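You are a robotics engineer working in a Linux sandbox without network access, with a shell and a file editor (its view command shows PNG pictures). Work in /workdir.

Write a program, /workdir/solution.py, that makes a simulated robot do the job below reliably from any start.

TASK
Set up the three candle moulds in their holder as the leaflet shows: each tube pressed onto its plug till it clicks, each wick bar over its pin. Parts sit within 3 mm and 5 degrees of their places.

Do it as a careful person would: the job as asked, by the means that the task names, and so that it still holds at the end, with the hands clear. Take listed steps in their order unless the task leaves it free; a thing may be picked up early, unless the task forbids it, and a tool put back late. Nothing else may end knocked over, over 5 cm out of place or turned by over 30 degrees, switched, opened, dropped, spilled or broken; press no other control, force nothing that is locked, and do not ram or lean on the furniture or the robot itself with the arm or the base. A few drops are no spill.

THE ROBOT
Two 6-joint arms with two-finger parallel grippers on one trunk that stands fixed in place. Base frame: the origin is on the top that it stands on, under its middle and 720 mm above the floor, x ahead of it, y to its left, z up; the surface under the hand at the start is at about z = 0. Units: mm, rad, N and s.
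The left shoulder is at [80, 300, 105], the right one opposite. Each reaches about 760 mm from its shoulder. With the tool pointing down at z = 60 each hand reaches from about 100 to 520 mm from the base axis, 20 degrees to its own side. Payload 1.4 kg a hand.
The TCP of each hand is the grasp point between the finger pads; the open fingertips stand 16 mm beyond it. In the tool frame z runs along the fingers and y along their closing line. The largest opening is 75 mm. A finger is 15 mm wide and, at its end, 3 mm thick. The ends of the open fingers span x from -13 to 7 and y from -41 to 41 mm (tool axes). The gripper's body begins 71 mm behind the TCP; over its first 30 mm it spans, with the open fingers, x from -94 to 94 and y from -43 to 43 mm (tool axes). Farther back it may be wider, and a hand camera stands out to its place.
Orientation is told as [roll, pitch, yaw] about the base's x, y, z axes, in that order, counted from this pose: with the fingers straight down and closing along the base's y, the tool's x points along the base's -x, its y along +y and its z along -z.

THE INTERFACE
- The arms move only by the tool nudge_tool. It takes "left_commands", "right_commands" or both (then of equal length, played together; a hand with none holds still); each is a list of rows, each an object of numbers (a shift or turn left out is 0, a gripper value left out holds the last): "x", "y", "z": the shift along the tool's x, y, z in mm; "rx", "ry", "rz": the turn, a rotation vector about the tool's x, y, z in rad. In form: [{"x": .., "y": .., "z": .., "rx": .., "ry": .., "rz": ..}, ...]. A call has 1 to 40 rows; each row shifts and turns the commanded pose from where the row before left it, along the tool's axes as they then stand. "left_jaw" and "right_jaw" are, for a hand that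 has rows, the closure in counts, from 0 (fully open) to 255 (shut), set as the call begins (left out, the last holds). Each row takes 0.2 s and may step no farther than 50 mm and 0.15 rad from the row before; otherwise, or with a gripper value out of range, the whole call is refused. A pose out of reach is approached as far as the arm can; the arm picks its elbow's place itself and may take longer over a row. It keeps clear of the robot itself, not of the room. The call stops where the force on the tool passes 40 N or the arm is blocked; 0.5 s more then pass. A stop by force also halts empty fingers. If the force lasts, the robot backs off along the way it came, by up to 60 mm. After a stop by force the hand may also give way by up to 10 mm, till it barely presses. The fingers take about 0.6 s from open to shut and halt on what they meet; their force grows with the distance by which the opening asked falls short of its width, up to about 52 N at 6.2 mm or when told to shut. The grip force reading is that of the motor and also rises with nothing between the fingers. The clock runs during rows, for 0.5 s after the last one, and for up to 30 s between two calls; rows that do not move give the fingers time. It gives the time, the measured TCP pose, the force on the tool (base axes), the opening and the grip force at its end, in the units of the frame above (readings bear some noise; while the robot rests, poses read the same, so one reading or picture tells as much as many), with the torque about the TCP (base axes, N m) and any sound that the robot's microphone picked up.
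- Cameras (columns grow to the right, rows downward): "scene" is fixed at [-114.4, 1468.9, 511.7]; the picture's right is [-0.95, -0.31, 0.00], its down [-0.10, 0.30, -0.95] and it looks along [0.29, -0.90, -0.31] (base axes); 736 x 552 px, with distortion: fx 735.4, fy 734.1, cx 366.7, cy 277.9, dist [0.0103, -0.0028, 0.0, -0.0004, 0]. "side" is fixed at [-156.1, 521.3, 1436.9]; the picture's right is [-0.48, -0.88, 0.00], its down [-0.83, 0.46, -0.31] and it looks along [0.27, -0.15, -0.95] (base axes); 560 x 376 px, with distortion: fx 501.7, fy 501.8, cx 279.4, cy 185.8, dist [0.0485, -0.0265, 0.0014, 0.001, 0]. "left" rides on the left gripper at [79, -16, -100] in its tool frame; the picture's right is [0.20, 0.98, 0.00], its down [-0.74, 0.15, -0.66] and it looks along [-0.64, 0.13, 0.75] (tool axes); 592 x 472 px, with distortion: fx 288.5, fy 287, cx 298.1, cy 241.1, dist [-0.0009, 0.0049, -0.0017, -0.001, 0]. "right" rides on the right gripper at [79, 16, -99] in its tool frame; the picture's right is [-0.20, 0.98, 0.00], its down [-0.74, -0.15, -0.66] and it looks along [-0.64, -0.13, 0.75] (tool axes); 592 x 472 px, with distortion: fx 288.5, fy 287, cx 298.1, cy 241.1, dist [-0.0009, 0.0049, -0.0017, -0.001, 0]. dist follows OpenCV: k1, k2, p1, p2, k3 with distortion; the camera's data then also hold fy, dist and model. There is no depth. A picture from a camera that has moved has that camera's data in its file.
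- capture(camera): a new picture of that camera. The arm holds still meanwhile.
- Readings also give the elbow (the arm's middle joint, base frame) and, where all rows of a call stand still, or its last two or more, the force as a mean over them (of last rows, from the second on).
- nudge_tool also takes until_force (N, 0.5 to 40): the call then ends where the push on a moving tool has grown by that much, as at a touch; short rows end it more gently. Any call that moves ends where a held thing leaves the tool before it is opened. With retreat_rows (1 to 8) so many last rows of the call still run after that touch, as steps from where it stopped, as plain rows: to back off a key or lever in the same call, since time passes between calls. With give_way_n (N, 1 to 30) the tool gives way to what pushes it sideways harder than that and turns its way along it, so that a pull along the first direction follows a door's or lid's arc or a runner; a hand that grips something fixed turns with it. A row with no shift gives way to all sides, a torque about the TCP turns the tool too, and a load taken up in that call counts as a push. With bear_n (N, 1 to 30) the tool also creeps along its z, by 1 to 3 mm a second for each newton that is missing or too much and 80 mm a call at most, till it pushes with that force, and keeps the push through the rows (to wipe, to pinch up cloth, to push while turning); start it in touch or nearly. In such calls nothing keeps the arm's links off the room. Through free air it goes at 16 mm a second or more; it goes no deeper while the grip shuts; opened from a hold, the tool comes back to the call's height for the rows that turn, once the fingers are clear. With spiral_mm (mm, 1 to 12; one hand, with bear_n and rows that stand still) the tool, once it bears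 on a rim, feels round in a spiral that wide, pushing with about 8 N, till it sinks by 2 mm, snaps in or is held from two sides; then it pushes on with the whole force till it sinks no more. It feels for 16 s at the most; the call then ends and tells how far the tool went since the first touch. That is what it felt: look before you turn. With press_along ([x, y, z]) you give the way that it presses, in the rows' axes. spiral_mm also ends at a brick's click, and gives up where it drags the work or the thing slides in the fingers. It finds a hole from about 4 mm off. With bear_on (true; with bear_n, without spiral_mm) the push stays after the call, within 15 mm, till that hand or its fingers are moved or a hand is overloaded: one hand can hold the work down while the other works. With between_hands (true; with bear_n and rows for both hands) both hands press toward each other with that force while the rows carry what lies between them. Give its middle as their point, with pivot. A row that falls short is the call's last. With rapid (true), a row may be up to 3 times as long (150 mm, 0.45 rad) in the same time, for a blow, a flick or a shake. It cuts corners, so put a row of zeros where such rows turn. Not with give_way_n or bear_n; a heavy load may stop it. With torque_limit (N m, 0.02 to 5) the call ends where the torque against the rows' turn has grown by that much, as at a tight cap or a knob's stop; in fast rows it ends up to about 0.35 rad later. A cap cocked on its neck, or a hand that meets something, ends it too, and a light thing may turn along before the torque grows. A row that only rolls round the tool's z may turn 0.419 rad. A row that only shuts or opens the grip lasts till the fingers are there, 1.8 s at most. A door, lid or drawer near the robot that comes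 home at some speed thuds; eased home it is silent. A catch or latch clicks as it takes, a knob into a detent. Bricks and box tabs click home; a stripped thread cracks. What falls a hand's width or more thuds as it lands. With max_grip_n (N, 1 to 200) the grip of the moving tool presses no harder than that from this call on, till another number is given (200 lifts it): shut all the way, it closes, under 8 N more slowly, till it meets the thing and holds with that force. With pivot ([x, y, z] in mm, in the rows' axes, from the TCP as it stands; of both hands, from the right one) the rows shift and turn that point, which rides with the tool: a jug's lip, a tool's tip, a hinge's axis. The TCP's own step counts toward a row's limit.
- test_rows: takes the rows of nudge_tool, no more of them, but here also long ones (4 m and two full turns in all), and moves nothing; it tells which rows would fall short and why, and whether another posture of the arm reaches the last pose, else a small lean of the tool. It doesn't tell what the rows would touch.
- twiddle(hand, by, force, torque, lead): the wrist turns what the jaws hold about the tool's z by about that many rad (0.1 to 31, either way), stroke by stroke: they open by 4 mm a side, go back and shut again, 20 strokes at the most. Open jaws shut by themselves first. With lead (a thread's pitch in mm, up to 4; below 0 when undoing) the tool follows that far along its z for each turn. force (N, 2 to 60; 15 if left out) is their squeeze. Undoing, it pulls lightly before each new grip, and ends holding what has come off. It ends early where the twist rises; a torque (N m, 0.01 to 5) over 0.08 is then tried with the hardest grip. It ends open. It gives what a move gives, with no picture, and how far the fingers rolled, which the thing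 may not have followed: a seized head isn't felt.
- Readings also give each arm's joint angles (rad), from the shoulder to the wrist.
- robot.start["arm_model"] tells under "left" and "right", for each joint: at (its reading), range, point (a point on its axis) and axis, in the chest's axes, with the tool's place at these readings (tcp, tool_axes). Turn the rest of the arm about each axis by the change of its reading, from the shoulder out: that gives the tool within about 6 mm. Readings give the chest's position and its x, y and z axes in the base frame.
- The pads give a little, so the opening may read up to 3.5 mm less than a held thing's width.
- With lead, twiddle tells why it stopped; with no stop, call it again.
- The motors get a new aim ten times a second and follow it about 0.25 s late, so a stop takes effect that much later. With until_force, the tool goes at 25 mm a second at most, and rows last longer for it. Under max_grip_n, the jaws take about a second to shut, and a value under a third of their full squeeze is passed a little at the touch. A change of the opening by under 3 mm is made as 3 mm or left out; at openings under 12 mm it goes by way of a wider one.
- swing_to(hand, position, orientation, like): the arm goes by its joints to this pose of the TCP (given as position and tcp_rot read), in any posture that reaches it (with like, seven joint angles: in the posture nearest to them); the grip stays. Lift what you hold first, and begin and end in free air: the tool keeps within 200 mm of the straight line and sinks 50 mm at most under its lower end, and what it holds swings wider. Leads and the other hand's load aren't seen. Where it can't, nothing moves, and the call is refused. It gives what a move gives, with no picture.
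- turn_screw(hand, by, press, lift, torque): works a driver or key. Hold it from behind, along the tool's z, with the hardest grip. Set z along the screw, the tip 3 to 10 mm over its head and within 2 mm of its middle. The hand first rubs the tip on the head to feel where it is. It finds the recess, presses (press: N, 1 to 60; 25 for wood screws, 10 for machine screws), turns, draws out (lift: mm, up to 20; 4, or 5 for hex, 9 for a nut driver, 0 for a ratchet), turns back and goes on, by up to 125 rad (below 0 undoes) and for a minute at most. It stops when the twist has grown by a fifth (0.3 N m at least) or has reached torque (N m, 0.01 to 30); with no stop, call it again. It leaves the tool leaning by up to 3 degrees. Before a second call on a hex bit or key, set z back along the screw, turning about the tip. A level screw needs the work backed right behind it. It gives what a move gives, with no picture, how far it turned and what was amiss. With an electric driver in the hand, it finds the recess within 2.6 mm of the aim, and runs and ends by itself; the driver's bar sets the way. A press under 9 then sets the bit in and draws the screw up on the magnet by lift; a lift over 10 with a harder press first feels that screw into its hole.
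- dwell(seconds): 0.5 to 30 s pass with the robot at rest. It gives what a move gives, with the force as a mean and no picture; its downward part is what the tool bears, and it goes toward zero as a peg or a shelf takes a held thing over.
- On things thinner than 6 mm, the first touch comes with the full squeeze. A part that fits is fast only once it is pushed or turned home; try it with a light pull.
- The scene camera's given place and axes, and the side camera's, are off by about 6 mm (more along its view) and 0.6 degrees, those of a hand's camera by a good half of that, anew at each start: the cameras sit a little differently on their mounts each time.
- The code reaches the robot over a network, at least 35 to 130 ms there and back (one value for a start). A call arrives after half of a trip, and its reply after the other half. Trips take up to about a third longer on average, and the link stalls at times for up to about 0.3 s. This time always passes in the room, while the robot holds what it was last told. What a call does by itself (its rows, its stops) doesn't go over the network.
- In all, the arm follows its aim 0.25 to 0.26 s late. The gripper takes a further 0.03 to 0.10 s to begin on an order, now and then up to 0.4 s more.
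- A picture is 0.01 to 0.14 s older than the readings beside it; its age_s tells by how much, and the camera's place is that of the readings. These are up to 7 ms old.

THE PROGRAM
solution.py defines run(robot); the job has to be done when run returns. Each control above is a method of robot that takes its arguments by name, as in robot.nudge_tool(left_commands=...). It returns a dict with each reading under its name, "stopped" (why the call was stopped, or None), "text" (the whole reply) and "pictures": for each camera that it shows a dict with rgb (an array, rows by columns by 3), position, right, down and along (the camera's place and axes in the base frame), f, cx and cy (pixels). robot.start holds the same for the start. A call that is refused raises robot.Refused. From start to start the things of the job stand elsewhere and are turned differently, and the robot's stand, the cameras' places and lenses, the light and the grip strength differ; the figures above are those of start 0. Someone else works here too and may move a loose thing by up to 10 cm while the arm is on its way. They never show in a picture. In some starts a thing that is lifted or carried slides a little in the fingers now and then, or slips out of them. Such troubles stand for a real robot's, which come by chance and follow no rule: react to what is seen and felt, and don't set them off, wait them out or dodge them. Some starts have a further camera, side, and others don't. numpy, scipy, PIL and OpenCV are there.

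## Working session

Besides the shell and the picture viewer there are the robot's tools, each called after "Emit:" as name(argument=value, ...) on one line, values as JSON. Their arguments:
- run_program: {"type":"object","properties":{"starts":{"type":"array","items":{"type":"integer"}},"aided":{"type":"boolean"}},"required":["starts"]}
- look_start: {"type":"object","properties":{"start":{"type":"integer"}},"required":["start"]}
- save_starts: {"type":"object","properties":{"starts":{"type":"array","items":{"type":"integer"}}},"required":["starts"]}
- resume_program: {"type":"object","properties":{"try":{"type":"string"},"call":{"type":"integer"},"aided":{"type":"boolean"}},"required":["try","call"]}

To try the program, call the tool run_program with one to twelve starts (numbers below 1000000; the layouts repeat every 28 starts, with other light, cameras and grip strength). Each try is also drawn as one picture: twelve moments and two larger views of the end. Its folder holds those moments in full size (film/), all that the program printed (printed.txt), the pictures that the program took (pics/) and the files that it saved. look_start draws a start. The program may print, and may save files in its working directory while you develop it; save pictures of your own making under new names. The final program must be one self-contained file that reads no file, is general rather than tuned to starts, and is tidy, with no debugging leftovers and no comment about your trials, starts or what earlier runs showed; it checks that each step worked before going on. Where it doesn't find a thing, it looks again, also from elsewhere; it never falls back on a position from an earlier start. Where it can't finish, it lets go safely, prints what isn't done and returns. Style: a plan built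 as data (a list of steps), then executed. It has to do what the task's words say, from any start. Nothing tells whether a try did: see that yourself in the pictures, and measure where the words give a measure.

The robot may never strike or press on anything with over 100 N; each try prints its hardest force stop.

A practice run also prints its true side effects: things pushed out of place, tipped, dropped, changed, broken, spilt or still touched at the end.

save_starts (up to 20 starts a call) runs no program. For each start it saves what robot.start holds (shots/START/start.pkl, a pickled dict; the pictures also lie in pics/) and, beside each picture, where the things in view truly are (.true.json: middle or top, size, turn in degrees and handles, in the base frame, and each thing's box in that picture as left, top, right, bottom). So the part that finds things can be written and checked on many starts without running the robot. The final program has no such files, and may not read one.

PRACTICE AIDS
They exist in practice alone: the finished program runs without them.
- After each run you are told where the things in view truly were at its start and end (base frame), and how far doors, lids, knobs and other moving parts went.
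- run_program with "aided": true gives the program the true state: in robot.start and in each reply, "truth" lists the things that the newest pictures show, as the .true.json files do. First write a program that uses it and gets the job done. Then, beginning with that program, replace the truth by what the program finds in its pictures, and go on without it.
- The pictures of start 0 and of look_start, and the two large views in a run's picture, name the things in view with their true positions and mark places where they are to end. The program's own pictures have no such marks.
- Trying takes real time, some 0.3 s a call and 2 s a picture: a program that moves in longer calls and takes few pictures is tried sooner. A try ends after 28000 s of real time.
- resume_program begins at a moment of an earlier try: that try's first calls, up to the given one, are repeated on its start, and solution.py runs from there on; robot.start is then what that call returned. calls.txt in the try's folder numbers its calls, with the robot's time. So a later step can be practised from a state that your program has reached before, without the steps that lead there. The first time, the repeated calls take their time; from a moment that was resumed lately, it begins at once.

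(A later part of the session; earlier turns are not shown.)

```bash
cd /workdir && cat src/i_planner.py; cat dev/x3.py dev/rec.py dev/mk.sh /tmp/q.py dev/pics.py dev/ed.py; ls runs | tail -30
```

```text
# ---------------------------------------------------------------- choosing how to take a part, and where to put it

Stop = namedtuple('Stop', 'pose lift is_seat')  # a place for a part, and how far it comes down onto it
Stance = namedtuple('Stance', 'pose askew opening')  # the part's pose, turned to suit a hold, and how the jaws meet it
Move = namedtuple('Move', 'arm hold width source target stop')
LIFT = 35.


def cheapest(offers, excuse):
    offers = [offer for offer in offers if offer[0] < np.inf]
    if not offers:
        raise NoWay(excuse)
    return min(offers, key=lambda offer: offer[0])[1]


class Planner:
    """Finds a hold that suits both ends of a move.  Where there is none, the part is put down on the way."""

    def __init__(self, scene):
        self.scene = scene

    def seat(self, part):
        return Stop(shift(z=part.release) @ self.scene.seat(part), part.lift - part.release, True)

    def is_near_seat(self, part, pose):
        return length((pose - self.scene.seat(part))[:2, 3]) < 35

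    def source(self, part):
        """Where a part is, and how far it has to be lifted to come free."""
        above_seat = (part.pose - self.scene.seat(part))[Z, 3]
        return Stop(part.pose, max(part.lift - above_seat, 15) if self.is_near_seat(part, part.pose) else LIFT, False)

    def stances(self, arm, part, holds, stop, askew=Part.askew, daring=0.):
        """For each hold, the cost of having the part at this stop in it, and the best stance."""
        choices = [(stop.pose @ symmetry, error, cost) for symmetry in part.turns for error, cost in askew]
        poses, errors, extra = map(np.array, zip(*choices))
        tools = (poses @ errors)[:, None] @ holds.poses
        costs = extra[:, None] + (holds.seat_costs if stop.is_seat else 0) + 6 * np.abs(tools[..., Z, Y])
        costs = only((tools[..., Z, Z] < 0) & (np.abs(tools[..., Z, Y]) < .72), costs)
        costs[extra > 0] += only(holds.widths < 20, 0)
        chosen = np.isfinite(costs)
        tools, widths = tools[chosen], np.broadcast_to(holds.widths, costs.shape)[chosen]
        widths = widths + np.broadcast_to(12 * (extra[:, None] > 0), costs.shape)[chosen]
        ways = arm.joints_for(np.stack([tools, tools @ shift(z=-part.back_off), shift(z=stop.lift / 2) @ tools, shift(z=stop.lift) @ tools]))
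        slack = arm.slack(ways).min(0) / DEG + daring / 2
        cost = only(slack > 3, np.maximum(0, 14 - slack) / 3)
        left, openings, penalty = np.isfinite(cost), np.zeros(len(cost)), np.full(len(cost), np.inf)
        for width, gap in itertools.product(set(widths), (24, 12, 6)):
            opening, tried = min(WIDEST, width + gap), left & (widths == width)
            if tried.any():
                room = self.scene.clearance(arm, ways[:, tried].reshape(-1, 6), opening, skip=[part]).reshape(4, -1).min(0)
                offer = np.full(len(cost), np.inf)
                offer[tried] = only(room + daring > 1, 24 / (np.clip(room, 0, 20) + 1) + 24 / (opening - width) - 4 * np.minimum(room, 0))
                openings, penalty = np.where(offer < penalty, opening, openings), np.minimum(offer, penalty)
                left[tried] = room < 6
        costs[chosen] += cost + penalty
        jaws = np.zeros(costs.shape)
        jaws[chosen] = openings
        best = costs.argmin(0), np.arange(len(holds.poses))
        return costs[best], [Stance(poses[k], errors[k], opening) for k, opening in zip(best[0], jaws[best])]

    def effort(self, part, stop=None):
        """The cost of the best hold on a part at a stop, or where it is."""
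        stop = stop or self.source(part)
        return min((self.stances(arm, part, part.holds, stop)[0] + part.holds.costs).min() for arm in self.scene.arms)

    def spots(self, part, count=7):
        """Free places on the table in easy reach, well apart from each other."""
        scene = self.scene
        cells = np.dstack([MAP, 0 * MAP[..., 0]])[::5, ::5].reshape(-1, 3)
        cells = cells[(scene.table.distance(cells) < 1) & (cells[:, X] > 60)]
        solids = scene.solids([part]) + MAST + arm_foot(1) + arm_foot(-1)
        gaps = np.min([solid.distance(cells + (0, 0, z)) for solid in solids for z in (10, 100)], 0)
        gaps = np.minimum(gaps, np.min([wall.distance(cells) for wall in scene.walls], 0) - 70)
        reach = np.array([length(cells[:, :2] - ARM_BASE[:2] * (1, side)) for side in SIDES.values()])
        worth = np.minimum(gaps, 130) - .35 * np.abs(reach - 360).min(0) - .1 * np.abs(reach - 360).max(0)
        worth, spots = np.where(gaps > 40 + np.ptp(part.hull(), axis=0).max() / 2, worth, -np.inf), []
        while len(spots) < count and worth.max() > -np.inf:
            spots.append(cells[np.argmax(worth)])
            worth[length(cells - spots[-1]) < 90] = -np.inf
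        return spots

    def table_stops(self, part, rests):
        """For each of these ways of resting, stops on the table."""
        spots = self.spots(part)
        return [[Stop(shift(*spot) @ turn(Z, heading * DEG) @ rest, LIFT, False) for spot in spots
                 for heading in range(0, 180, 30 if part.shows_heading(rest) else 180)] for rest in rests]

    def next_move(self, part, goals):
        """The first move on the cheapest way that takes a part to one of these stops."""
        arms, holds, stops, best = self.scene.arms, part.holds, [self.source(part)], None
        for askew, daring in ((Part.askew, 0), (part.askew, 0), (part.askew, 4)):
            tables = [[self.stances(arm, part, holds, stops[0], askew, daring) for arm in arms]]
            easiest = min(cost.min() for cost, _ in tables[0])
            if easiest < 12 + 15 * (len(askew) > 1):
                break
        for stage, enough in zip([goals] + self.table_stops(part, part.rests), itertools.chain([22], itertools.repeat(50))):
            stops += stage
            tables += [[self.stances(arm, part, holds, stop) for arm in arms] for stop in stage]
            costs = np.array([[cost for cost, _ in table] for table in tables])
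            moves = costs[:, None] + costs + holds.costs + 6
            least = moves.min((2, 3))
            total, previous, _ = dijkstra(np.where(np.isfinite(least), least, 0), indices=range(1, len(goals) + 1),
                                          return_predecessors=True, min_only=True)
            if total[0] < np.inf:
                to = previous[0]
                k, hold = np.unravel_index(np.argmin(moves[0, to]), costs.shape[1:])
                best = Move(arms[k], holds.poses[hold], holds.widths[hold], tables[0][k][1][hold], tables[to][k][1][hold], stops[to])
                self.debug = round(total[0]), round(moves[0, to].min())  #DBG
            if total[0] < easiest + enough or easiest == np.inf:
                break
        if best is None:
            raise NoWay(f'there is no way to take the {part.name} to its place')
        return best

    def move_to_press(self, tube):
        """A move that leaves a tube on its plug, in a hold that is as nearly from above as can be."""
        holds, stop, offers = tube.holds, Stop(tube.pose, 0., True), []
        for arm in self.scene.arms:
            costs, stances = self.stances(arm, tube, holds, stop, daring=2)
            offers += [(cost, Move(arm, hold, width, stance, stance, stop)) for cost, hold, width, stance
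                       in zip(costs + holds.costs + 2 * holds.seat_costs, holds.poses, holds.widths, stances)]
        return cheapest(offers, f'the {tube.name} cannot be gripped on its plug')

    def open_stops(self, part):
        """Stops on the table from which a part will be easy to take when its turn comes."""
        stops = self.table_stops(part, part.rests)[0]
        with self.scene.foreseeing(part):
            return [stop for stop in stops if self.effort(part, stop) < 7]

    def move_as_held(self, arm, stops):
        """The cheapest move that takes the held part, just as it sits in the fingers, to one of these stops."""
        part = arm.held
        holds = Holds(inverse(part.grip)[None], np.array([arm.held_width]), 0, 0)
        offers = []
        for stop in stops:
            (cost,), (stance,) = self.stances(arm, part, holds, stop, daring=4)
            change = length((arm.joints_for(shift(z=stop.lift) @ stance.pose @ holds.poses[0]) - arm.joints) * LEVERS)
            offers.append((cost + change / 100, Move(arm, holds.poses[0], arm.held_width, None, stance, stop)))
        return cheapest(offers, f'the {part.name} cannot be put down as it is held')


body=run
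run=recorded(body)
# ---- development only: records every call
import pickle as _pickle, traceback as _tb, time as _time, builtins as _b, io as _io
np.set_printoptions(precision=2, suppress=True, linewidth=180)
_text = _io.StringIO()
def print(*a, **k): _b.print(*a, **k, file=_text)
class Recorder:
    def __init__(s, robot): s.robot, s.start, s.Refused, s.log, s.truth = robot, robot.start, robot.Refused, [('start', {}, robot.start)], robot.start.get('truth')
    def __getattr__(s, name):
        def call(**kw):
            r = getattr(s.robot, name)(**kw); s.log.append((name, kw, r))
            if r.get('truth'): s.truth = r['truth']
            if r.get('stopped'): print('   [call %d stopped: %s]' % (len(s.log) - 1, r['stopped'][:100]))
            return r
        return call
def recorded(body):
    def run(robot):
        rec = Recorder(robot); t = _time.process_time()
        try: body(rec)
        except Exception: _b.print(_tb.format_exc()[-900:])
        open('dbg.txt', 'w').write(_text.getvalue())
        for line in _text.getvalue().splitlines():
            if 'Trouble' in line: _b.print(line.split()[0], line.split('": ')[-1][:90])
            elif line.startswith(('Not done', 'The three')): _b.print(line[:70])
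        _b.print('cpu', round(_time.process_time() - t))
        for e in rec.log:
            for p in e[2].get('pictures', {}).values(): p['rgb'] = cv2.imencode('.png', p['rgb'])[1]
        _pickle.dump(rec.log, open('log.pkl', 'wb'))
    return run
#!/bin/sh
cd /workdir; cat src/*.py dev/rec.py dev/$1.py > solution.py; python3 -c "import ast;ast.parse(open('solution.py').read())"
import sys;sys.path.insert(0,'/workdir/dev')
from ld import *
log=loadlog(sys.argv[1]);side=sys.argv[2]
for i in range(int(sys.argv[3]),int(sys.argv[4])):
    n,k,r=log[i]
    if n=='capture': print(i,n,k);continue
    rows=k.get(side+'_commands',[])
    print(i,len(rows),{a:b for a,b in k.items() if 'comm' not in a},np.array(r[side+'_position']),np.array(r[side+'_tcp_rot'])/DEG,np.array(r[side+'_ft_force']),r[side+'_opening'],r.get('heard'),r['stopped'])
from ld import *
# pics.py cols RUN:a-b ...
cols=int(sys.argv[1]);ims=[]
for spec in sys.argv[2:]:
    run,r=spec.split(':');a,b=map(int,r.split('-'));log=loadlog(run)
    ims+=[label(p['rgb'].copy(),f'{run} {i} {n}') for i,e in enumerate(log) if a<=i<=b and e[0]=='capture' for n,p in e[2]['pictures'].items()]
save('pics/a.png',sheet(ims,cols,1600//cols if cols>2 else None))
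def sub(p,old,new,n=1):
    p='/workdir/src/'+p;s=open(p).read()
    assert s.count(old)==n,(p,s.count(old),old)
    open(p,'w').write(s.replace(old,new))
def block(p,start,end,new):
    p='/workdir/src/'+p;s=open(p).read()
    a=s.index(start);b=s.index(end,a+1) if end else len(s)
    open(p,'w').write(s[:a]+new+s[b:])
012_start4
013_start4
014_start4
015_start0
015_start10
015_start6
016_start10
016_start3
016_start36
016_start4
016_start6
016_start7
017_start10
017_start18
017_start19
017_start24
017_start3
017_start36
018_start1
018_start11
018_start12
018_start13
018_start14
018_start15
018_start16
018_start17
018_start18
018_start20
018_start21
018_start22
```

```bash
cd /workdir && export OMP_NUM_THREADS=1; grep -n "long bar\|middle bar\|short bar" runs/018_start18/dbg.txt | grep -v "see \|held " | head -40; python3 /tmp/q.py 018_start18 left 488 504;  python3 /tmp/q.py 018_start18 right 488 504; cat runs/018_start18/printed.txt | tail -30
```

```text
212:    inspect long bar [('long bar', 0.93), ('middle bar', 0.77), ('short bar', 0.73)] [0.09 2.07]
213:451 move long bar left w 14.0 hold [-2.59  0.   24.66] 15 from [527.05 224.83   0.  ] to [256.96  19.98  93.  ] True (17, 17)
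226:  check long bar [-0.03 -0.    0.06  1.19  0.04  0.06]
227:    inspect middle bar [('middle bar', 0.93), ('short bar', 0.77)] [-0.56  0.94]
228:477 move middle bar left w 14.0 hold [-4.23  0.   24.06] 25 from [528.52  92.71   0.  ] to [346.96  20.02 123.  ] True (18, 18)
241:  check middle bar [-2.42  0.37  2.2  -0.35 -0.84  0.01]
242:    inspect short bar [('short bar', 0.85)] [-0.25 -1.53]
243:501 move short bar left w 54.0 hold [-0.   -7.07 19.07] 45 from [294.01 186.96   0.  ] to [431.96  20.07 153.  ] True (17, 17)
245:507 Trouble in the step "lay the short bar over its pin": the short bar is not seen where it should be
246:    inspect short bar [('short bar', 0.94)] [0.82 3.63]
247:509 move short bar left w 14.0 hold [-5.    0.   23.66] 30 from [217.06 217.93   0.  ] to [431.96  20.07 153.  ] True (21, 21)
260:  check short bar [-0.89  0.24  1.33  1.28  0.76  1.31]
263:  check long bar [ 0.46  0.06 -0.72 -0.13 -0.04 -0.42]
267:541 Trouble in the step "check the middle mould": the middle bar does not sit as it should
268:    on base middle bar 0.37 -1.6 [  4.08   1.51   1.59  -3.19  -0.27 -29.98]
269:   missing ['middle bar']
270:    on base middle bar 0.38 -0.9 [ 1.42 -0.29  1.31  4.8  -2.3   1.41]
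271:543 Trouble in the step "check the middle mould": there is no way to take the middle bar to its place
272:543 Trouble in the step "check the middle mould": there is no way to take the middle bar to its place
273:543 Trouble in the step "check the middle mould": there is no way to take the middle bar to its place
274:543 Trouble in the step "check the middle mould": there is no way to take the middle bar to its place
275:543 Trouble in the step "check the middle mould": there is no way to take the middle bar to its place
488 17 {} [340.7  20.6 177.5] [  0.46 -24.29  -0.97] [ 0.5 -0.6  1.6] 13.3 None None
489 capture {'camera': 'left'}
490 4 {} [341.7  19.2 172.7] [  0.29 -24.52  -1.09] [ 2.6 -2.6  2.3] 13.3 None None
491 capture {'camera': 'left'}
492 3 {} [341.5  19.4 172.3] [  0.23 -24.58  -0.97] [ 2.8 -2.9  2.4] 13.3 None None
493 7 {} [341.1  19.1 162.2] [ -0.23 -24.98  -0.52] [ 2.5 -3.1  1.6] 13.3 None None
494 8 {} [341.2  18.9 144.7] [  0.06 -24.81  -0.8 ] [ 3.8 -2.9  1.6] 13.3 None None
495 5 {'left_jaw': 128} [341.9  19.4 144.3] [  0.11 -24.81  -0.69] [ 0.3  0.8 -1.3] 35.7 None None
496 6 {} [327.4  21.5 173.2] [  0.52 -24.29  -0.8 ] [ 0.7  0.9 -3.1] 35.7 None None
497 capture {'camera': 'left'}
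498 27 {} [341.2 211.5 133.7] [  43.6   -23.2  -127.37] [ 1.9  0.2 -1.2] 35.7 None None
499 5 {'left_jaw': 0} [340.7 211.6 133.7] [  43.83  -23.2  -127.43] [ 2.1  0.4 -0.3] 36.5 None None
500 capture {'camera': 'left'}
501 12 {} [291.4 212.1  40. ] [  1.38 -46.7  -77.01] [2.  0.9 0.4] 74.9 thud None
502 5 {'left_jaw': 0} [290.  212.3  39.8] [  0.8  -46.41 -76.49] [ 0.4  1.3 -0.6] 74.9 None None
503 capture {'camera': 'left'}
488 0 {} [ 249.  -333.5  239.7] [  0.63 -26.41 -10.31] [ 0.2  0.8 -0.4] 58.5 None None
489 capture {'camera': 'left'}
490 0 {} [ 249.  -333.5  239.7] [  0.63 -26.41 -10.31] [ 1.2  0.2 -0.2] 58.5 None None
491 capture {'camera': 'left'}
492 0 {} [ 249.  -333.5  239.7] [  0.63 -26.41 -10.31] [-1.  -1.   1.3] 58.5 None None
493 0 {} [ 248.9 -333.5  239.7] [  0.63 -26.41 -10.31] [0.  0.1 0.3] 58.5 None None
494 0 {} [ 248.9 -333.5  239.7] [  0.63 -26.41 -10.37] [0.3 0.5 0.5] 58.5 None None
495 0 {'left_jaw': 128} [ 248.9 -333.5  239.7] [  0.63 -26.41 -10.37] [ 0.6  0.5 -0.6] 58.5 None None
496 0 {} [ 248.9 -333.5  239.7] [  0.63 -26.41 -10.37] [ 0.7 -0.8  0.2] 58.5 None None
497 capture {'camera': 'left'}
498 0 {} [ 248.8 -333.5  239.7] [  0.63 -26.41 -10.37] [ 0.4 -0.8  0. ] 58.5 None None
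499 0 {'left_jaw': 0} [ 248.8 -333.5  239.7] [  0.63 -26.41 -10.37] [-0.3  0.1  0. ] 58.5 None None
500 capture {'camera': 'left'}
501 0 {} [ 248.7 -333.6  239.8] [  0.63 -26.41 -10.37] [ 0.5 -0.2  0.1] 58.5 thud None
502 0 {'left_jaw': 0} [ 248.7 -333.6  239.8] [  0.63 -26.41 -10.37] [0.1 0.1 1. ] 58.5 None None
503 capture {'camera': 'left'}
189 the middle plug does not sit as it should
224 the middle plug does not sit as it should
507 the short bar is not seen where it should be
541 the middle bar does not sit as it should
543 there is no way to take the middle bar to its place
543 there is no way to take the middle bar to its place
543 there is no way to take the middle bar to its place
543 there is no way to take the middle bar to its place
543 there is no way to take the middle bar to its place
Not done: check the middle mould; check the slim mould
cpu 209
```

```bash
cd /workdir && cat src/d_vision.py; cat dev/ld.py
```

```text
# ---------------------------------------------------------------- seeing

ACROSS = np.array([[0, 1], [-1, 0]])
CONTRASTS = np.array([[1, 1, 1], [6, -6, 0], [0, 4.5, -4.5]]).T / 3  # brightness and two differences of colour
MAP_STEP = 4.
MAP_X, MAP_Y = np.arange(-400, 1000, MAP_STEP), np.arange(-1000, 1000, MAP_STEP)
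MAP = np.stack(np.meshgrid(MAP_X, MAP_Y), -1)


class Fit(namedtuple('Fit', 'pose support count merit information')):
    """support is the share of a thing's edges that the picture shows; merit also weighs their number and the odds of the pose."""

    @property
    def is_good(self):
        return self.support > .52 and self.merit > 2


def ramp(value, low, high):
    return np.clip((value - low) / (high - low), 0, 1)


def surprise(deviations):
    """What it costs a fit to lie so many standard deviations off; even far ones do occur."""
    return 1.6 * np.log1p(np.sum(deviations ** 2, -1) / 6)


def camera_pose(picture):
    pose = shift(*picture['position'])
    pose[:3, :3] = Rotation.from_matrix(np.transpose([picture[k] for k in ('right', 'down', 'along')])).as_matrix()
    return pose


def sample(image, pixels, outside=cv2.BORDER_CONSTANT):
    return cv2.remap(image, pixels.astype(np.float32), None, cv2.INTER_LINEAR, borderMode=outside)


class Shot:
    """A picture with its camera's pose.  In free, the pixels that show the robot are cleared."""
    arm = None

    def __init__(self, picture, pose):
        self.rgb, self.pose = picture['rgb'], pose
        self.focal = np.array([picture['f'], picture.get('fy', picture['f'])])
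        self.centre = np.array([picture['cx'], picture['cy']])
        self.distortion = np.array(picture.get('dist', [0.] * 5))
        self.free = np.ones(self.rgb.shape[:2], np.uint8)
        self.free[:3] = 0
        self.colours = self.tell_colours()

    def place(self):
        """Sets a hand camera's pose and the gripper's shadow in its picture from the arm's calibration."""
        self.pose = self.arm.camera(self.read)
        self.tool = self.pose @ inverse(self.arm.mount)
        self.free = self.unobstructed
        self.free = self.without([apply(self.tool, hull) for hull in gripper_hulls(self.opening)], 3)

    def project(self, points):
        """Pixels of points in the base frame; those behind the camera land far outside the picture."""
        local = (points - self.pose[:3, 3]) @ self.pose[:3, :3]
        x, y = np.moveaxis(np.clip(local[..., :2] / np.maximum(local[..., 2:], 1e-3), -100, 100), -1, 0)
        k1, k2, p1, p2, k3 = self.distortion
        r = np.minimum(x * x + y * y, 2)
        gain = 1 + r * (k1 + r * (k2 + r * k3))
        u, v = np.clip(x, -1.5, 1.5), np.clip(y, -1.5, 1.5)
        return np.stack([x * gain + 2 * p1 * u * v + p2 * (r + 2 * u * u),
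                         y * gain + 2 * p2 * u * v + p1 * (r + 2 * v * v)], -1) * self.focal + self.centre

    def ray(self, pixel):
        return self.pose[:3, :3] @ np.append((pixel - self.centre) / self.focal, 1)

    def pixel_size(self, points):
        return length(points - self.pose[:3, 3]) / self.focal[0]

    def shows(self, points):
        return sample(self.free, self.project(points)[None])[0] > 0

    def tell_colours(self):
        """How well each pixel matches each colour (0 to 255), judged against the table's green."""
        red, green, blue = cv2.split(np.log(cv2.GaussianBlur(self.rgb.astype(np.float32), (0, 0), 1.) + 8))
        tints = np.dstack([red - green, blue - green, green])
        seen = sample(tints, self.project(np.dstack([MAP, 0 * MAP[..., 0]])[::2, ::2])).reshape(-1, 3)
        seen = np.vstack([seen[(seen[:, 0] < -.03) & (seen[:, 1] < -.1) & (seen[:, 1] > -.42)], [(-.16, -.25, 4.8)] * 30])
        u, v, light = np.moveaxis(tints - np.median(seen, 0).astype(np.float32), -1, 0)
        is_red = ramp(u + .5 * v, .55, .8)
        warm = ramp(u - .6 * v, .22, .34) * ramp(u, .13, .25)
        off_table = ramp(u + .4 * v, .08, .17)
        pale = np.log(cv2.GaussianBlur(self.rgb[..., ::2].mean(2, dtype=np.float32), (0, 0), .6) + 12)
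        ridge = cv2.morphologyEx(pale, cv2.MORPH_TOPHAT, cv2.getStructuringElement(cv2.MORPH_ELLIPSE, (9, 9)))
        shares = [(1 - off_table) * (1 - warm) * ramp(v, -.3, -.2), is_red, warm * (1 - is_red),
                  off_table * (1 - warm) * ramp(light, -.75, -.45), ramp(cv2.dilate(ridge, np.ones((3, 3))), .1, .3)]
        return [(255 * share).astype(np.uint8) for share in shares]

    def outline(self, points):
        return cv2.convexHull(self.project(points).astype(np.float32))[:, 0]

    def without(self, hulls, margin):
        """A copy of free in which these convex shapes are cleared as well, with a margin in pixels."""
        free = self.free.copy()
        for points in hulls:
            depth = (points - self.pose[:3, 3]) @ self.pose[:3, Z] - 12
            ahead = depth > 0
            if ahead.any():
                share = depth[ahead, None] / (depth[ahead, None] - depth[~ahead])
                cuts = points[ahead, None] + share[..., None] * (points[~ahead] - points[ahead, None])
                polygon = np.round(self.outline(np.vstack([points[ahead], cuts.reshape(-1, 3)]))).astype(np.int32)
                cv2.fillConvexPoly(free, polygon, 0)
                cv2.polylines(free, [polygon], True, 0, 2 * margin + 1)
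        return free

    def lay_out(self, samples):
        """For edge samples: their pixels, their directions, and weights that let each stretch of a line count once."""
        pixels = self.project(samples)
        along, pixels = unit(pixels[:, 1] - pixels[:, 0]), pixels[:, 0]
        ahead, aside = (np.sum((pixels[:, None] - pixels) * way, -1) for way in (along, along @ ACROSS))
        return pixels, along, 1 / np.sum(np.exp(-(aside / 1.5) ** 2 - (ahead / 22) ** 2) * (along @ along.T) ** 8, 0)

    def find_edges(self, samples, reach):
        """Looks across each edge sample for a step in colour.  Gives which have one, its pixel and the normal."""
        pixels = self.project(samples)
        along = unit(pixels[:, 1] - pixels[:, 0])
        normal, pixels = along @ ACROSS, pixels[:, 0]
        offsets = np.arange(-reach - 1.5, reach + 1.6, .5)
        lines = pixels[:, None] + offsets[:, None] * normal[:, None]
        image = self.rgb.astype(np.float32)
        profile = sum(sample(image, lines + k * along[:, None], cv2.BORDER_REPLICATE) for k in (-1.6, -.5, .5, 1.6)) / 4
        profile = profile @ CONTRASTS / (profile.mean((1, 2)) + 12)[:, None, None]
        profile = (profile[:, :-2] + 2 * profile[:, 1:-1] + profile[:, 2:]) / 4
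        step, offsets = length(profile[:, 3:] - profile[:, :-3]), offsets[3:-4] + .25
        before, at, after = step[:, :-2], step[:, 1:-1], step[:, 2:]
        peaks = at * (at >= before) * (at > after)
        best = np.arange(len(at)), np.argmax(np.minimum(peaks, .3) * np.exp(-.5 * (offsets / reach) ** 2), 1)
        offset = offsets[best[1]] + .25 * np.clip((before - after)[best] / np.minimum((before + after - 2 * at)[best], -1e-6), -1, 1)
        found = peaks[best] > .07
        return found, (pixels + offset[:, None] * normal)[found], normal[found]

    def edge_maps(self):
        """For each of eight directions, the thin lines where the colour steps across it."""
        image = np.log(cv2.GaussianBlur(self.rgb.astype(np.float32), (0, 0), .9) + 16) @ CONTRASTS.astype(np.float32)
        x, y = (cv2.Sobel(image, -1, *order, scale=1 / 8) for order in ((1, 0), (0, 1)))
        cosine, sine = np.sum(x * x - y * y, 2), np.sum(2 * x * y, 2)
        angle, step = np.arctan2(sine, cosine) / 2, np.hypot(sine, cosine) ** .5
        pixels, normal = np.indices(step.shape)[::-1].transpose(1, 2, 0), np.dstack([np.cos(angle), np.sin(angle)])
        lines = ramp(step, .025, .08) * (step >= sample(step, pixels + normal)) * (step >= sample(step, pixels - normal))
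        return [lines * ramp(np.abs(np.cos(angle - k * np.pi / 8)), .45, .2) for k in range(8)]

    def visible_edges(self, thing, pose, others):
        """The samples of a thing's edges, in its own frame, that nothing hides."""
        eye = self.pose[:3, 3]
        samples = thing.edges(apply(inverse(pose), eye[None])[0])
        points = apply(pose, samples[:, 0])
        clear = self.shows(points)
        if self.arm:
            size = self.rgb.shape[1::-1]
            clear |= (apply(inverse(self.tool), points)[:, X] > 9) & (length(points - self.tool[:3, 3]) < 70) & np.all(
                np.abs(self.project(points) - np.divide(size, 2)) < np.divide(size, 2) - 4, 1)
        travel = np.r_[.4, 1, 2, 3.5, 5.5, np.arange(8, 230, 6.)]
        sight = points[:, None] + travel[:, None] * unit(eye - points)[:, None]
        within = travel < length(eye - points)[:, None]
        for solids, margin in ((thing.solids_at(pose), -.04), (others, np.where(travel < 12, -.04, 1.5))):
            for solid in solids:
                clear &= ~np.any((solid.distance(sight) < margin) & within, 1)
        return samples[clear]

    def fit(self, thing, pose, spread, others=(), frame=None, reaches=(5, 3, 2, 2), motion=np.zeros(6)):
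        """Moves a thing onto its edges in the picture, beginning with this motion.

        It is likely to leave the given pose by about spread, along and about the axes of frame.
        """
        frame = shift(*pose[:3, 3]) if frame is None else frame
        inner = inverse(frame) @ pose
        for reach in reaches:
            samples = self.visible_edges(thing, frame @ twist(motion) @ inner, others)
            if len(samples) < 12:
                return Fit(pose, 0, 0, -np.inf, None)
            found, pixels, normal = self.find_edges(apply(frame @ twist(motion) @ inner, samples), reach)
            points = apply(inner, samples[found, 0])

            def residual(x):
                return np.sum((self.project(apply(frame @ twist(x), points)) - pixels) * normal, 1) / .6

            motion, information = least_squares(residual, motion, spread * max(1, length(motion / spread) / 2.5), reach / 2.5)
        pose, hits = frame @ twist(motion) @ inner, np.abs(residual(motion)) < 1.5
        weights = self.lay_out(apply(pose, samples))[2]
        support = weights[found][hits].sum() / weights.sum()
        return Fit(pose, support, hits.sum(), weights.sum() * (support - .4) - surprise(motion / spread), information)

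    def guesses(self, thing, pose, spread, others, frame):
        """A few motions that bring a thing near edges in the picture: a swarm of them is bred on ever sharper maps."""
        samples, random = apply(pose, self.visible_edges(thing, pose, others)), np.random.default_rng(0)
        _, along, weights = self.lay_out(samples)
        chosen = np.searchsorted(np.cumsum(weights), (np.arange(100) + .5) / 100 * weights.sum())
        points, along = apply(inverse(frame), samples[chosen, 0]), along[chosen]
        directions = np.round(np.arctan2(along[:, 1], along[:, 0]) * 8 / np.pi).astype(int) % 8
        ends = self.project(apply(frame @ twist(np.vstack([np.diag(spread), np.zeros(6)])), points))
        slope = np.sum((ends[:6] - ends[6]) * (along @ ACROSS), -1) / 10
        swarm, maps = random.normal(size=(2400, 6)) * np.linspace(.5, 4, 2400)[:, None], self.edge_maps
        for blur in (5, 3, 2, 1.2, 1.2):
            pixels = self.project(apply(frame @ twist(swarm * spread), points))
            merit = -surprise(swarm)
            for k in set(directions):
                nearness = np.minimum(2.5 * blur * cv2.GaussianBlur(maps[k], (0, 0), blur), 1)
                merit += sample(nearness, pixels[:, directions == k]).sum(1) * weights.sum() / 100
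            swarm, best = swarm[np.argsort(-merit)], []
            while len(best) < 30 and len(swarm):
                best.append(swarm[0])
                swarm = swarm[length((swarm - swarm[0]) @ slope) > blur]
            steps = np.linalg.cholesky(inverse(slope @ slope.T * 3 / blur ** 2 + np.eye(6)))
            swarm = np.vstack([best, np.repeat(best, 40, 0) + random.normal(size=(40 * len(best), 6)) @ steps.T])
        return best[:4] * spread

    def best_fit(self, thing, pose, spread, others, frame=None):
        """Fits from the given pose and, unless that fit is beyond doubt, from wherever else the thing may be."""
        frame = shift(*pose[:3, 3]) if frame is None else frame
        if frame[Z, Z] == 1 and not thing.shows_heading(pose):
            spread = spread * [1, 1, 1, 1, 1, .02]
        fits = [self.fit(thing, pose, spread, others, frame)]
        if fits[0].information is not None and fits[0].support < .85:
            fits += [self.fit(thing, pose, spread, others, frame, (2, 2, 2), motion)
                     for motion in self.guesses(thing, pose, spread, others, frame)]
        return max(fits, key=lambda fit: fit.merit)

    def overlap(self, thing, poses, free, reach=0):
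        """Slides each pose level by up to reach (mm) to where its silhouette best fills a patch of its colour.

        Gives the best overlap (0 to 1) and its pose.
        """
        if thing.shows_rim_only(poses[0]):
            return self.rim_overlap(thing, poses[0], free, reach)
        hull, best = thing.hull(), (0., poses[0])
        colour = self.colours[thing.colour] * free
        for pose in poses:
            points = apply(pose, hull)
            middle = points.mean(0)
            polygon, size = self.outline(points), self.pixel_size(middle)
            if np.ptp(polygon, axis=0).max() > 900:
                continue
            band, slack = int(np.clip(11 / size, 4, 14)), int(reach / size)
            corner = np.floor(polygon.min(0)).astype(int) - band
            inside = np.zeros(np.ceil(polygon.max(0) - corner + band + 1).astype(int)[::-1], np.uint8)
            cv2.fillConvexPoly(inside, np.round(16 * (polygon - corner)).astype(np.int32), 1, shift=4)
            around = cv2.dilate(inside, np.ones((2 * band + 1,) * 2))
            move, extent = np.c_[np.eye(2), slack - corner], tuple(np.add(inside.shape[::-1], 2 * slack))
            patch, window = (cv2.warpAffine(image, move, extent) for image in (colour, free))
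            hit, near, seen = (cv2.matchTemplate(a, b, cv2.TM_CCORR) for a, b in ((patch, inside), (patch, around), (window, inside)))
            score = hit / (255 * (.75 * seen + .25 * inside.sum()) + near - hit + 1)
            row, column = np.unravel_index(np.argmax(score), score.shape)
            if score[row, column] > best[0]:
                rays = [self.ray(self.project(middle) + offset) for offset in ((0, 0), (column - slack, row - slack))]
                old, new = (ray * (middle[Z] - self.pose[Z, 3]) / min(ray[Z], -.05) for ray in rays)
                best = float(score[row, column]), shift(*(new - old)[:2]) @ pose
        return best

    def locate(self, part, pose, free):
        """Slides and turns a part on the table, first widely and then finely, to where its colour is."""
        for reach, headings in ((30 + np.ptp(part.hull(), axis=0).max() / 5, np.arange(0, 180, 12)), (14, np.arange(-8, 9, 4))):
            poses = np.repeat([pose], len(headings), 0)
            poses[:, :3, :3] = turn(Z, headings * DEG)[:, :3, :3] @ pose[:3, :3]
            overlap, pose = self.overlap(part, poses if part.shows_heading(pose) else [pose], free, reach)
        return overlap, pose

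    def rim_overlap(self, tube, pose, free, reach):
        """Like overlap, for the glint on the rim of a standing tube."""
        rim, beside = rim_pattern(tube, 1.)
        steps = np.arange(-(len(rim) // 2) - int(reach), len(rim) // 2 + int(reach) + 1.)
        pixels = self.project(pose[:3, 3] + np.dstack(np.meshgrid(steps, steps, tube.half)))
        glint, window = (sample(image, pixels).astype(np.float32) for image in (self.colours[GLINT] * free, free))
        hit, near, seen = (cv2.matchTemplate(a, b, cv2.TM_CCORR) for a, b in ((glint, rim), (glint, beside), (window, rim)))
        score = (hit - .7 * near) / (255 * (.75 * seen + .25))
        row, column = np.unravel_index(np.argmax(score), score.shape)
        return float(score[row, column]), shift(column - int(reach), row - int(reach)) @ pose


def rim_pattern(tube, step):
    """Weights for a tube's rim, and for the bands beside it, on a grid with this step."""
    steps = step * np.arange(-int((tube.tube_radius + 9) / step), int((tube.tube_radius + 9) / step) + 1)
    away = np.abs(np.hypot(steps, steps[:, None]) - tube.tube_radius + TUBE_WALL / 2)
    return [(band / band.sum()).astype(np.float32) for band in (ramp(away, step, 0), (away > 6) & (away < 9.5))]


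def colour_map(shots, colour, height, frees=None):
    """From above: the share of the shots that show this colour at this height, and how well they see the place."""
    points = np.dstack([MAP, np.full(MAP.shape[:2], height)])
    votes = weights = np.zeros(MAP.shape[:2])
    for shot, free in zip(shots, frees or [shot.free for shot in shots]):
        pixels, size = shot.project(points), shot.pixel_size(points)
        weight = sample(free, pixels) * np.clip((shot.pose[Z, 3] - height) / (size * shot.focal[0]), 0, 1) / np.maximum(size, 1.2) ** 2
        votes, weights = votes + weight * sample(shot.colours[colour], pixels) / 255, weights + weight
    return (votes / (weights + .004)).astype(np.float32), weights


def best_place(shots, probes, headings):
    """Finds a big thing.  Each probe gives a colour, a height, a weight and a rectangle in the thing's frame."""
    maps = {key: colour_map(shots, *key)[0] for key in {probe[:2] for probe in probes}}
    cells, best = np.stack(np.meshgrid(*[np.arange(-70, 71) * MAP_STEP] * 2), -1), (-np.inf, None)
    for heading in headings:
        local, kernels = cells @ turn(Z, heading)[:2, :2], dict.fromkeys(maps, 0)
        for colour, height, weight, low, high in probes:
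            inside = np.all((local >= low) & (local <= high), -1)
            kernels[colour, height] += weight * inside / inside.sum()
        score = sum(cv2.filter2D(maps[key], -1, kernels[key], borderType=cv2.BORDER_CONSTANT) for key in maps)
        cell = np.unravel_index(np.argmax(score), score.shape)
        if score[cell] > best[0]:
            best = score[cell], shift(*MAP[cell]) @ turn(Z, heading)
    return best


HOLDER_PROBES = [(WOOD, 18, 2.2, (-135, -45), (135, 45)), (WOOD, 18, -2.6, (-175, -85), (175, 85)),
                 (TABLE, 18, .5, (-135, 60), (135, 100)), (TABLE, 18, .5, (-135, -100), (135, -60))]
LEAFLET_PROBES = [(TABLE, 0, .3, (-210, -130), (210, -106))] + [
    probe for z in (25, 135, 240) for y in [-96 + z / np.tan(Leaflet.slope)]
    for probe in ((GREY, z, .25, (-205, y - 4), (205, y + 4)),
                  (GREY, z, -.06, (-260, y - 4), (-220, y + 4)), (GREY, z, -.06, (220, y - 4), (260, y + 4)))]


import glob,os,pickle,json,sys,time
_src=''.join(open(f).read() for f in sorted(glob.glob('/workdir/src/*.py')))
open('/workdir/dev/_all.py','w').write(_src)
import _all as S
from _all import *
np.set_printoptions(precision=2,suppress=True,linewidth=180)
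STARTS=[s for s in sorted(int(x) for x in os.listdir('/workdir/shots')) if os.path.exists(f'/workdir/shots/{s}/start.pkl')]
def start(s): return pickle.load(open(f'/workdir/shots/{s}/start.pkl','rb'))
def truth(s):
    t={}
    for f in glob.glob(f'/workdir/shots/{s}/pics/000_*.true.json'):
        for x in json.load(open(f))['things']: t[x['name']]=x
    return t
def save(f,im): cv2.imwrite(f,np.ascontiguousarray(im[...,::-1]))
def sheet(ims,cols,w=None):
    ims=list(ims)
    if w: ims=[cv2.resize(i,(w,int(i.shape[0]*w/i.shape[1])),interpolation=cv2.INTER_AREA if w<i.shape[1] else cv2.INTER_CUBIC) for i in ims]
    H=max(i.shape[0] for i in ims);W=max(i.shape[1] for i in ims)
    ims=[cv2.copyMakeBorder(i,0,H-i.shape[0],0,W-i.shape[1],0) for i in ims]
    while len(ims)%cols: ims.append(np.zeros_like(ims[0]))
    return np.vstack([np.hstack(ims[i:i+cols]) for i in range(0,len(ims),cols)])
def label(im,t):
    im=np.ascontiguousarray(im);cv2.putText(im,str(t),(3,16),0,.55,(0,0,0),3);cv2.putText(im,str(t),(3,16),0,.55,(255,255,0),1);return im
def loadlog(run):
    log=pickle.load(open(sorted(glob.glob(f'/workdir/runs/{run}*'))[0]+'/log.pkl','rb'))
    for e in log:
        for p in e[2].get('pictures',{}).values():
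            if p['rgb'].ndim<3: p['rgb']=cv2.imdecode(p['rgb'],1)
    return log
class End(BaseException): pass
class Replay:
    class Refused(Exception): pass
    def __init__(s,run,stop=10**9): s.log=loadlog(run);s.start=s.log[0][2];s.i=0;s.stop=stop;s.truth=s.start.get('truth')
    def __getattr__(s,name):
        def call(**kw):
            s.i+=1
            if s.i>=min(len(s.log),s.stop): raise End()
            n,k,r=s.log[s.i]
            if n!=name or set(k)!=set(kw): print('replay diverged at',s.i,n,list(k),name,list(kw));raise End()
            return r
        return call
def overlay(shot,items,k=2,mask=True):
    im=cv2.resize(shot.rgb,None,fx=k,fy=k,interpolation=cv2.INTER_CUBIC)
    if mask: cv2.drawContours(im,[c*k for c in cv2.findContours(shot.free,cv2.RETR_LIST,cv2.CHAIN_APPROX_NONE)[0]],-1,(0,0,255),1)
    for thing,pose,*rest in items:
        sm=shot.visible_edges(thing,pose,rest[0] if rest else ())
        for u in shot.project(apply(pose,sm[:,0])): cv2.circle(im,tuple(np.round((u+.5)*k-.5).astype(int).tolist()),1 if k>1 else 0,(0,255,255),-1)
    return im
class Still:
    def __init__(s,log): s.start=log[0][2];s.reply=None
    def capture(s,camera): return s.reply
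def shots_from(run):
    """scene, survey with all the pictures of a logged run, not yet calibrated"""
    log=loadlog(run);robot=Still(log);scene=Scene(robot);sv=Survey(scene)
    for i,(n,k,r) in enumerate(log[1:],1):
        if n=='capture':
            robot.reply=r;arm=[a for a in scene.arms if a.name==k['camera']]
            sv.shots.append(scene.shoot(arm[0] if arm else k['camera']));sv.shots[-1].call=i
        elif 'left_position' in r:
            for a in scene.arms: a.note(r)
    return scene,sv
def calibrated(run,n=99):
    scene,sv=shots_from(run);c=sv.calibration;sv.shots=sv.shots[:n]
    allshots=sv.shots;sv.shots=[s for s in allshots if not s.arm]+[s for a in scene.arms for s in [s for s in allshots if s.arm is a][:4]]
    for a in scene.arms: c.fit_mount(a,sv.shots_of(a))
    sv.find_furniture();sv.shots=allshots
    for a in scene.arms:
        for sh in sv.shots_of(a): c.sight_holder(sh)
        c.review(a)
    sv.find_furniture()
    for a in scene.arms: sv.choose_home(a)
    return scene,sv
TN={'slim plug':'slim mould plug','middle plug':'middle mould plug','stout plug':'stout mould plug','slim tube':'slim mould tube','middle tube':'middle mould tube','stout tube':'stout mould tube','short bar':'short wick bar','middle bar':'middle wick bar','long bar':'long wick bar'}
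def scene_from_layout(run):
    d=pickle.load(open(f'/workdir/runs/{run}/layout.pkl','rb'));s=int(run.split('start')[1])
    scene=Scene(Still([(0,0,start(s))]))
    for t in [scene.holder,scene.leaflet]+scene.parts: t.pose=d[t.name]
    scene.table=Solid(*d['table']);scene.walls=[Solid(*w) for w in d['walls']]
    sv=Survey(scene)
    for a in scene.arms: sv.choose_home(a)
    return scene
def true_pose(part,x):
    c=x['centre'];yaw=x['yaw']*DEG
    if isinstance(part,Tube): return shift(c[0],c[1])@turn(Z,yaw)@part.rests[int(x['tilt']>45)]
    return shift(c[0],c[1])@turn(Z,yaw)
def scene_from_truth(s):
    h=pickle.load(open('/workdir/dev/holders.pkl','rb'))[s];t=truth(s)
    if s==19: h=shift(372,186)@turn(Z,45*DEG)
    if s in (5,7,12,21): h=shift(*h[:2,3])@turn(Z,47*DEG)
    if s==3: h=shift(*h[:2,3])@turn(Z,-2*DEG)
    if s==6: h=shift(281,-254)@turn(Z,90*DEG)
    scene=Scene(Still([(0,0,start(s))]));scene.holder.pose=h
    scene.leaflet.pose=shift(*t['leaflet']['centre'][:2])@turn(Z,t['leaflet']['yaw']*DEG) if 'leaflet' in t else h@shift(200,-310)@turn(Z,np.pi)
    scene.table=box((-620,-447,-50),(611,397,0)).at(h);scene.walls=[box((-2e3,y,-1e3),(2e3,y+500,2e3)).at(h) for y in (-447-530,397+30)]
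    for p in scene.parts: p.pose=true_pose(p,t[TN[p.name]])
    sv=Survey(scene)
    for a in scene.arms: sv.choose_home(a)
    return scene
LAYOUTS=[s for s in STARTS if s not in (28,29)]
_h=Holder();_pl=[Plug(m,_h) for m in MOULDS];_tb=[Tube(p) for p in _pl];_br=[Bar(p,t) for p,t in zip(_pl,_tb)]
THINGS={(t.name,False):t for t in _pl+_tb+_br};THINGS.update({(t.base.name,True):t.base for t in _pl+_tb+_br})
def load_cases(*runs): return [c for r in runs or ('*',) for f in sorted(glob.glob(f'/workdir/cases/{r}.pkl')) for c in pickle.load(open(f,'rb'))]
def case_shot(c):
    k=c['shot'];s=Shot(dict(rgb=cv2.imdecode(c['png'],1),f=k['focal'][0],fy=k['focal'][1],cx=k['centre'][0],cy=k['centre'][1],dist=k['distortion']),k['pose'])
    s.free=cv2.imdecode(c['free'],0);s.tool=k['tool'];s.opening=k['opening'];s.arm=True
    return s,THINGS[c['name'],c['stack']],[Solid(*o) for o in c['others']]
def case_pic(c,pose,text='',w=560,k=2):
    s,t,o=case_shot(c);im=cv2.resize(s.rgb,None,fx=k,fy=k,interpolation=cv2.INTER_CUBIC);px=s.project(apply(pose,s.visible_edges(t,pose,o)[:,0]))
    for u in px: cv2.circle(im,tuple(np.round((u+.5)*k-.5).astype(int).tolist()),1,(0,255,255),-1)
    if len(px):
        mid=(px.min(0)+px.max(0))/2;r=int(max(np.ptp(px,axis=0).max()/2+25,70)*k);im=cv2.getRectSubPix(im,(2*r,2*r),tuple((mid*k).tolist()))
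    return label(cv2.resize(im,(w,w),interpolation=cv2.INTER_AREA if im.shape[0]>w else cv2.INTER_CUBIC),f"{c['run'][4:]} {c['call']} {c['name']} {text}")
def load_finds(*runs): return [c for r in runs or ('*',) for f in sorted(glob.glob(f'/workdir/finds/{r}.pkl')) for c in pickle.load(open(f,'rb'))]
def find_case(c):
    scene=Scene(Still([(0,0,start(0))]));sv=Survey(scene);scene.table=Solid(*c['table']);sv.clue=c['clue']
    for t in [scene.holder,scene.leaflet]+scene.parts:
        t.pose,t.is_seated,up=c['state'][t.name]
        if up: t.upset()
    for x in c['shots']:
        k=x['shot'];s=Shot(dict(rgb=cv2.imdecode(x['png'],1),f=k['focal'][0],fy=k['focal'][1],cx=k['centre'][0],cy=k['centre'][1],dist=k['distortion']),k['pose'])
        s.free=cv2.imdecode(x['free'],0);s.tool=k['tool'];s.opening=k['opening'];s.arm=scene.arms[0];sv.shots.append(s)
    return scene,sv
```

```bash
cd /workdir && export OMP_NUM_THREADS=1; sed -n 226,266p runs/018_start18/dbg.txt; python3 dev/pics.py 3 018_start18:486-500; ls runs/018_start18/film
```

```text
  check long bar [-0.03 -0.    0.06  1.19  0.04  0.06]
    inspect middle bar [('middle bar', 0.93), ('short bar', 0.77)] [-0.56  0.94]
477 move middle bar left w 14.0 hold [-4.23  0.   24.06] 25 from [528.52  92.71   0.  ] to [346.96  20.02 123.  ] True (18, 18)
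    see middle bar 1.0 9.9 [-0.1   0.24 -1.31  0.47 -0.12  0.63]
    see middle bar 0.95 10.2 [-0.78 -2.17  0.52  0.05 -0.01 -0.48]
    opening 13.3 grip 51.6
    held middle bar 0.88 8.2 [-0.59 -0.02 -0.19 -0.06 -0.47 -0.24]
    held middle bar 0.97 9.2 [-0.06  0.1  -0.05  0.11 -0.03 -0.07]
    held middle bar 0.95 8.9 [ 0.03 -0.03 -0.07  0.12  0.1   0.04]
    see middle tube 0.93 18.0 [-0.83  0.12  0.86 -0.01  0.08  0.  ]
    hover [ 0.33 -0.24 29.12]
494    tap [0 0] [ 0.03 -0.43 19.02] entry 24.0 [ 2.5 -3.1  1.6]
    down [ 0.13 -0.35  1.46] [ 3.8 -2.9  1.6]
    see middle tube 0.65 3.8 [-13.9    1.52  28.23   0.07   0.23  -0.  ]
    see middle bar 0.92 10.0 [-2.41  0.37  2.21 -0.35 -0.84  0.01]
  check middle bar [-2.42  0.37  2.2  -0.35 -0.84  0.01]
    inspect short bar [('short bar', 0.85)] [-0.25 -1.53]
501 move short bar left w 54.0 hold [-0.   -7.07 19.07] 45 from [294.01 186.96   0.  ] to [431.96  20.07 153.  ] True (17, 17)
    see short bar 0.44 -1.1 [ 1.   -9.11  5.61  0.08  0.2  -0.15]
507 Trouble in the step "lay the short bar over its pin": the short bar is not seen where it should be
    inspect short bar [('short bar', 0.94)] [0.82 3.63]
509 move short bar left w 14.0 hold [-5.    0.   23.66] 30 from [217.06 217.93   0.  ] to [431.96  20.07 153.  ] True (21, 21)
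    see short bar 0.95 8.6 [ 1.   -0.2  -0.52  0.49  0.13  0.87]
    see short bar 0.94 9.6 [ 0.61  0.45  0.3  -0.13 -0.03 -0.47]
    opening 12.9 grip 50.6
    held short bar 0.96 8.6 [ 0.44  0.04 -0.3   0.24 -0.61 -0.25]
    held short bar 0.86 7.1 [ 0.47 -0.18 -0.94  0.08  0.9  -0.06]
    held short bar 0.94 8.4 [ 0.04  0.03 -0.09 -0.03 -0.15 -0.18]
    see slim tube 0.97 14.9 [0.05 1.79 1.01 0.17 0.08 0.  ]
    hover [-0.04 -0.31 28.7 ]
528    tap [0 0] [-1.07 -1.43 16.06] entry 24.0 [ 4.7 -3.6  2.5]
    down [-0.21  0.26  1.17] [ 4.1 -3.1  2.4]
    see slim tube 0.72 3.0 [-17.82  -0.73  22.59   1.16  -0.68   0.  ]
    see short bar 0.86 7.5 [-0.91  0.21  1.33  1.26  0.74  1.34]
  check short bar [-0.89  0.24  1.33  1.28  0.76  1.31]
    see stout tube 0.91 18.8 [-2.06  0.73  1.72 -0.1   0.19  0.  ]
    see long bar 0.93 12.0 [ 0.45  0.06 -0.72 -0.13 -0.04 -0.42]
  check long bar [ 0.46  0.06 -0.72 -0.13 -0.04 -0.42]
    see middle tube 0.3 -3.7 [-2.66 -0.87 -0.84  0.43  0.17  0.  ]
    see middle tube 0.34 -2.5 [-2.83 -1.69  2.91  0.16 -0.21  0.  ]
    see middle tube 0.35 -3.0 [-3.73  0.99  4.16 -0.35  0.11  0.  ]
00_0s.png
01_23s.png
02_75s.png
03_115s.png
04_195s.png
05_247s.png
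06_349s.png
07_433s.png
08_608s.png
09_757s.png
10_985s.png
11_1044s.png
```

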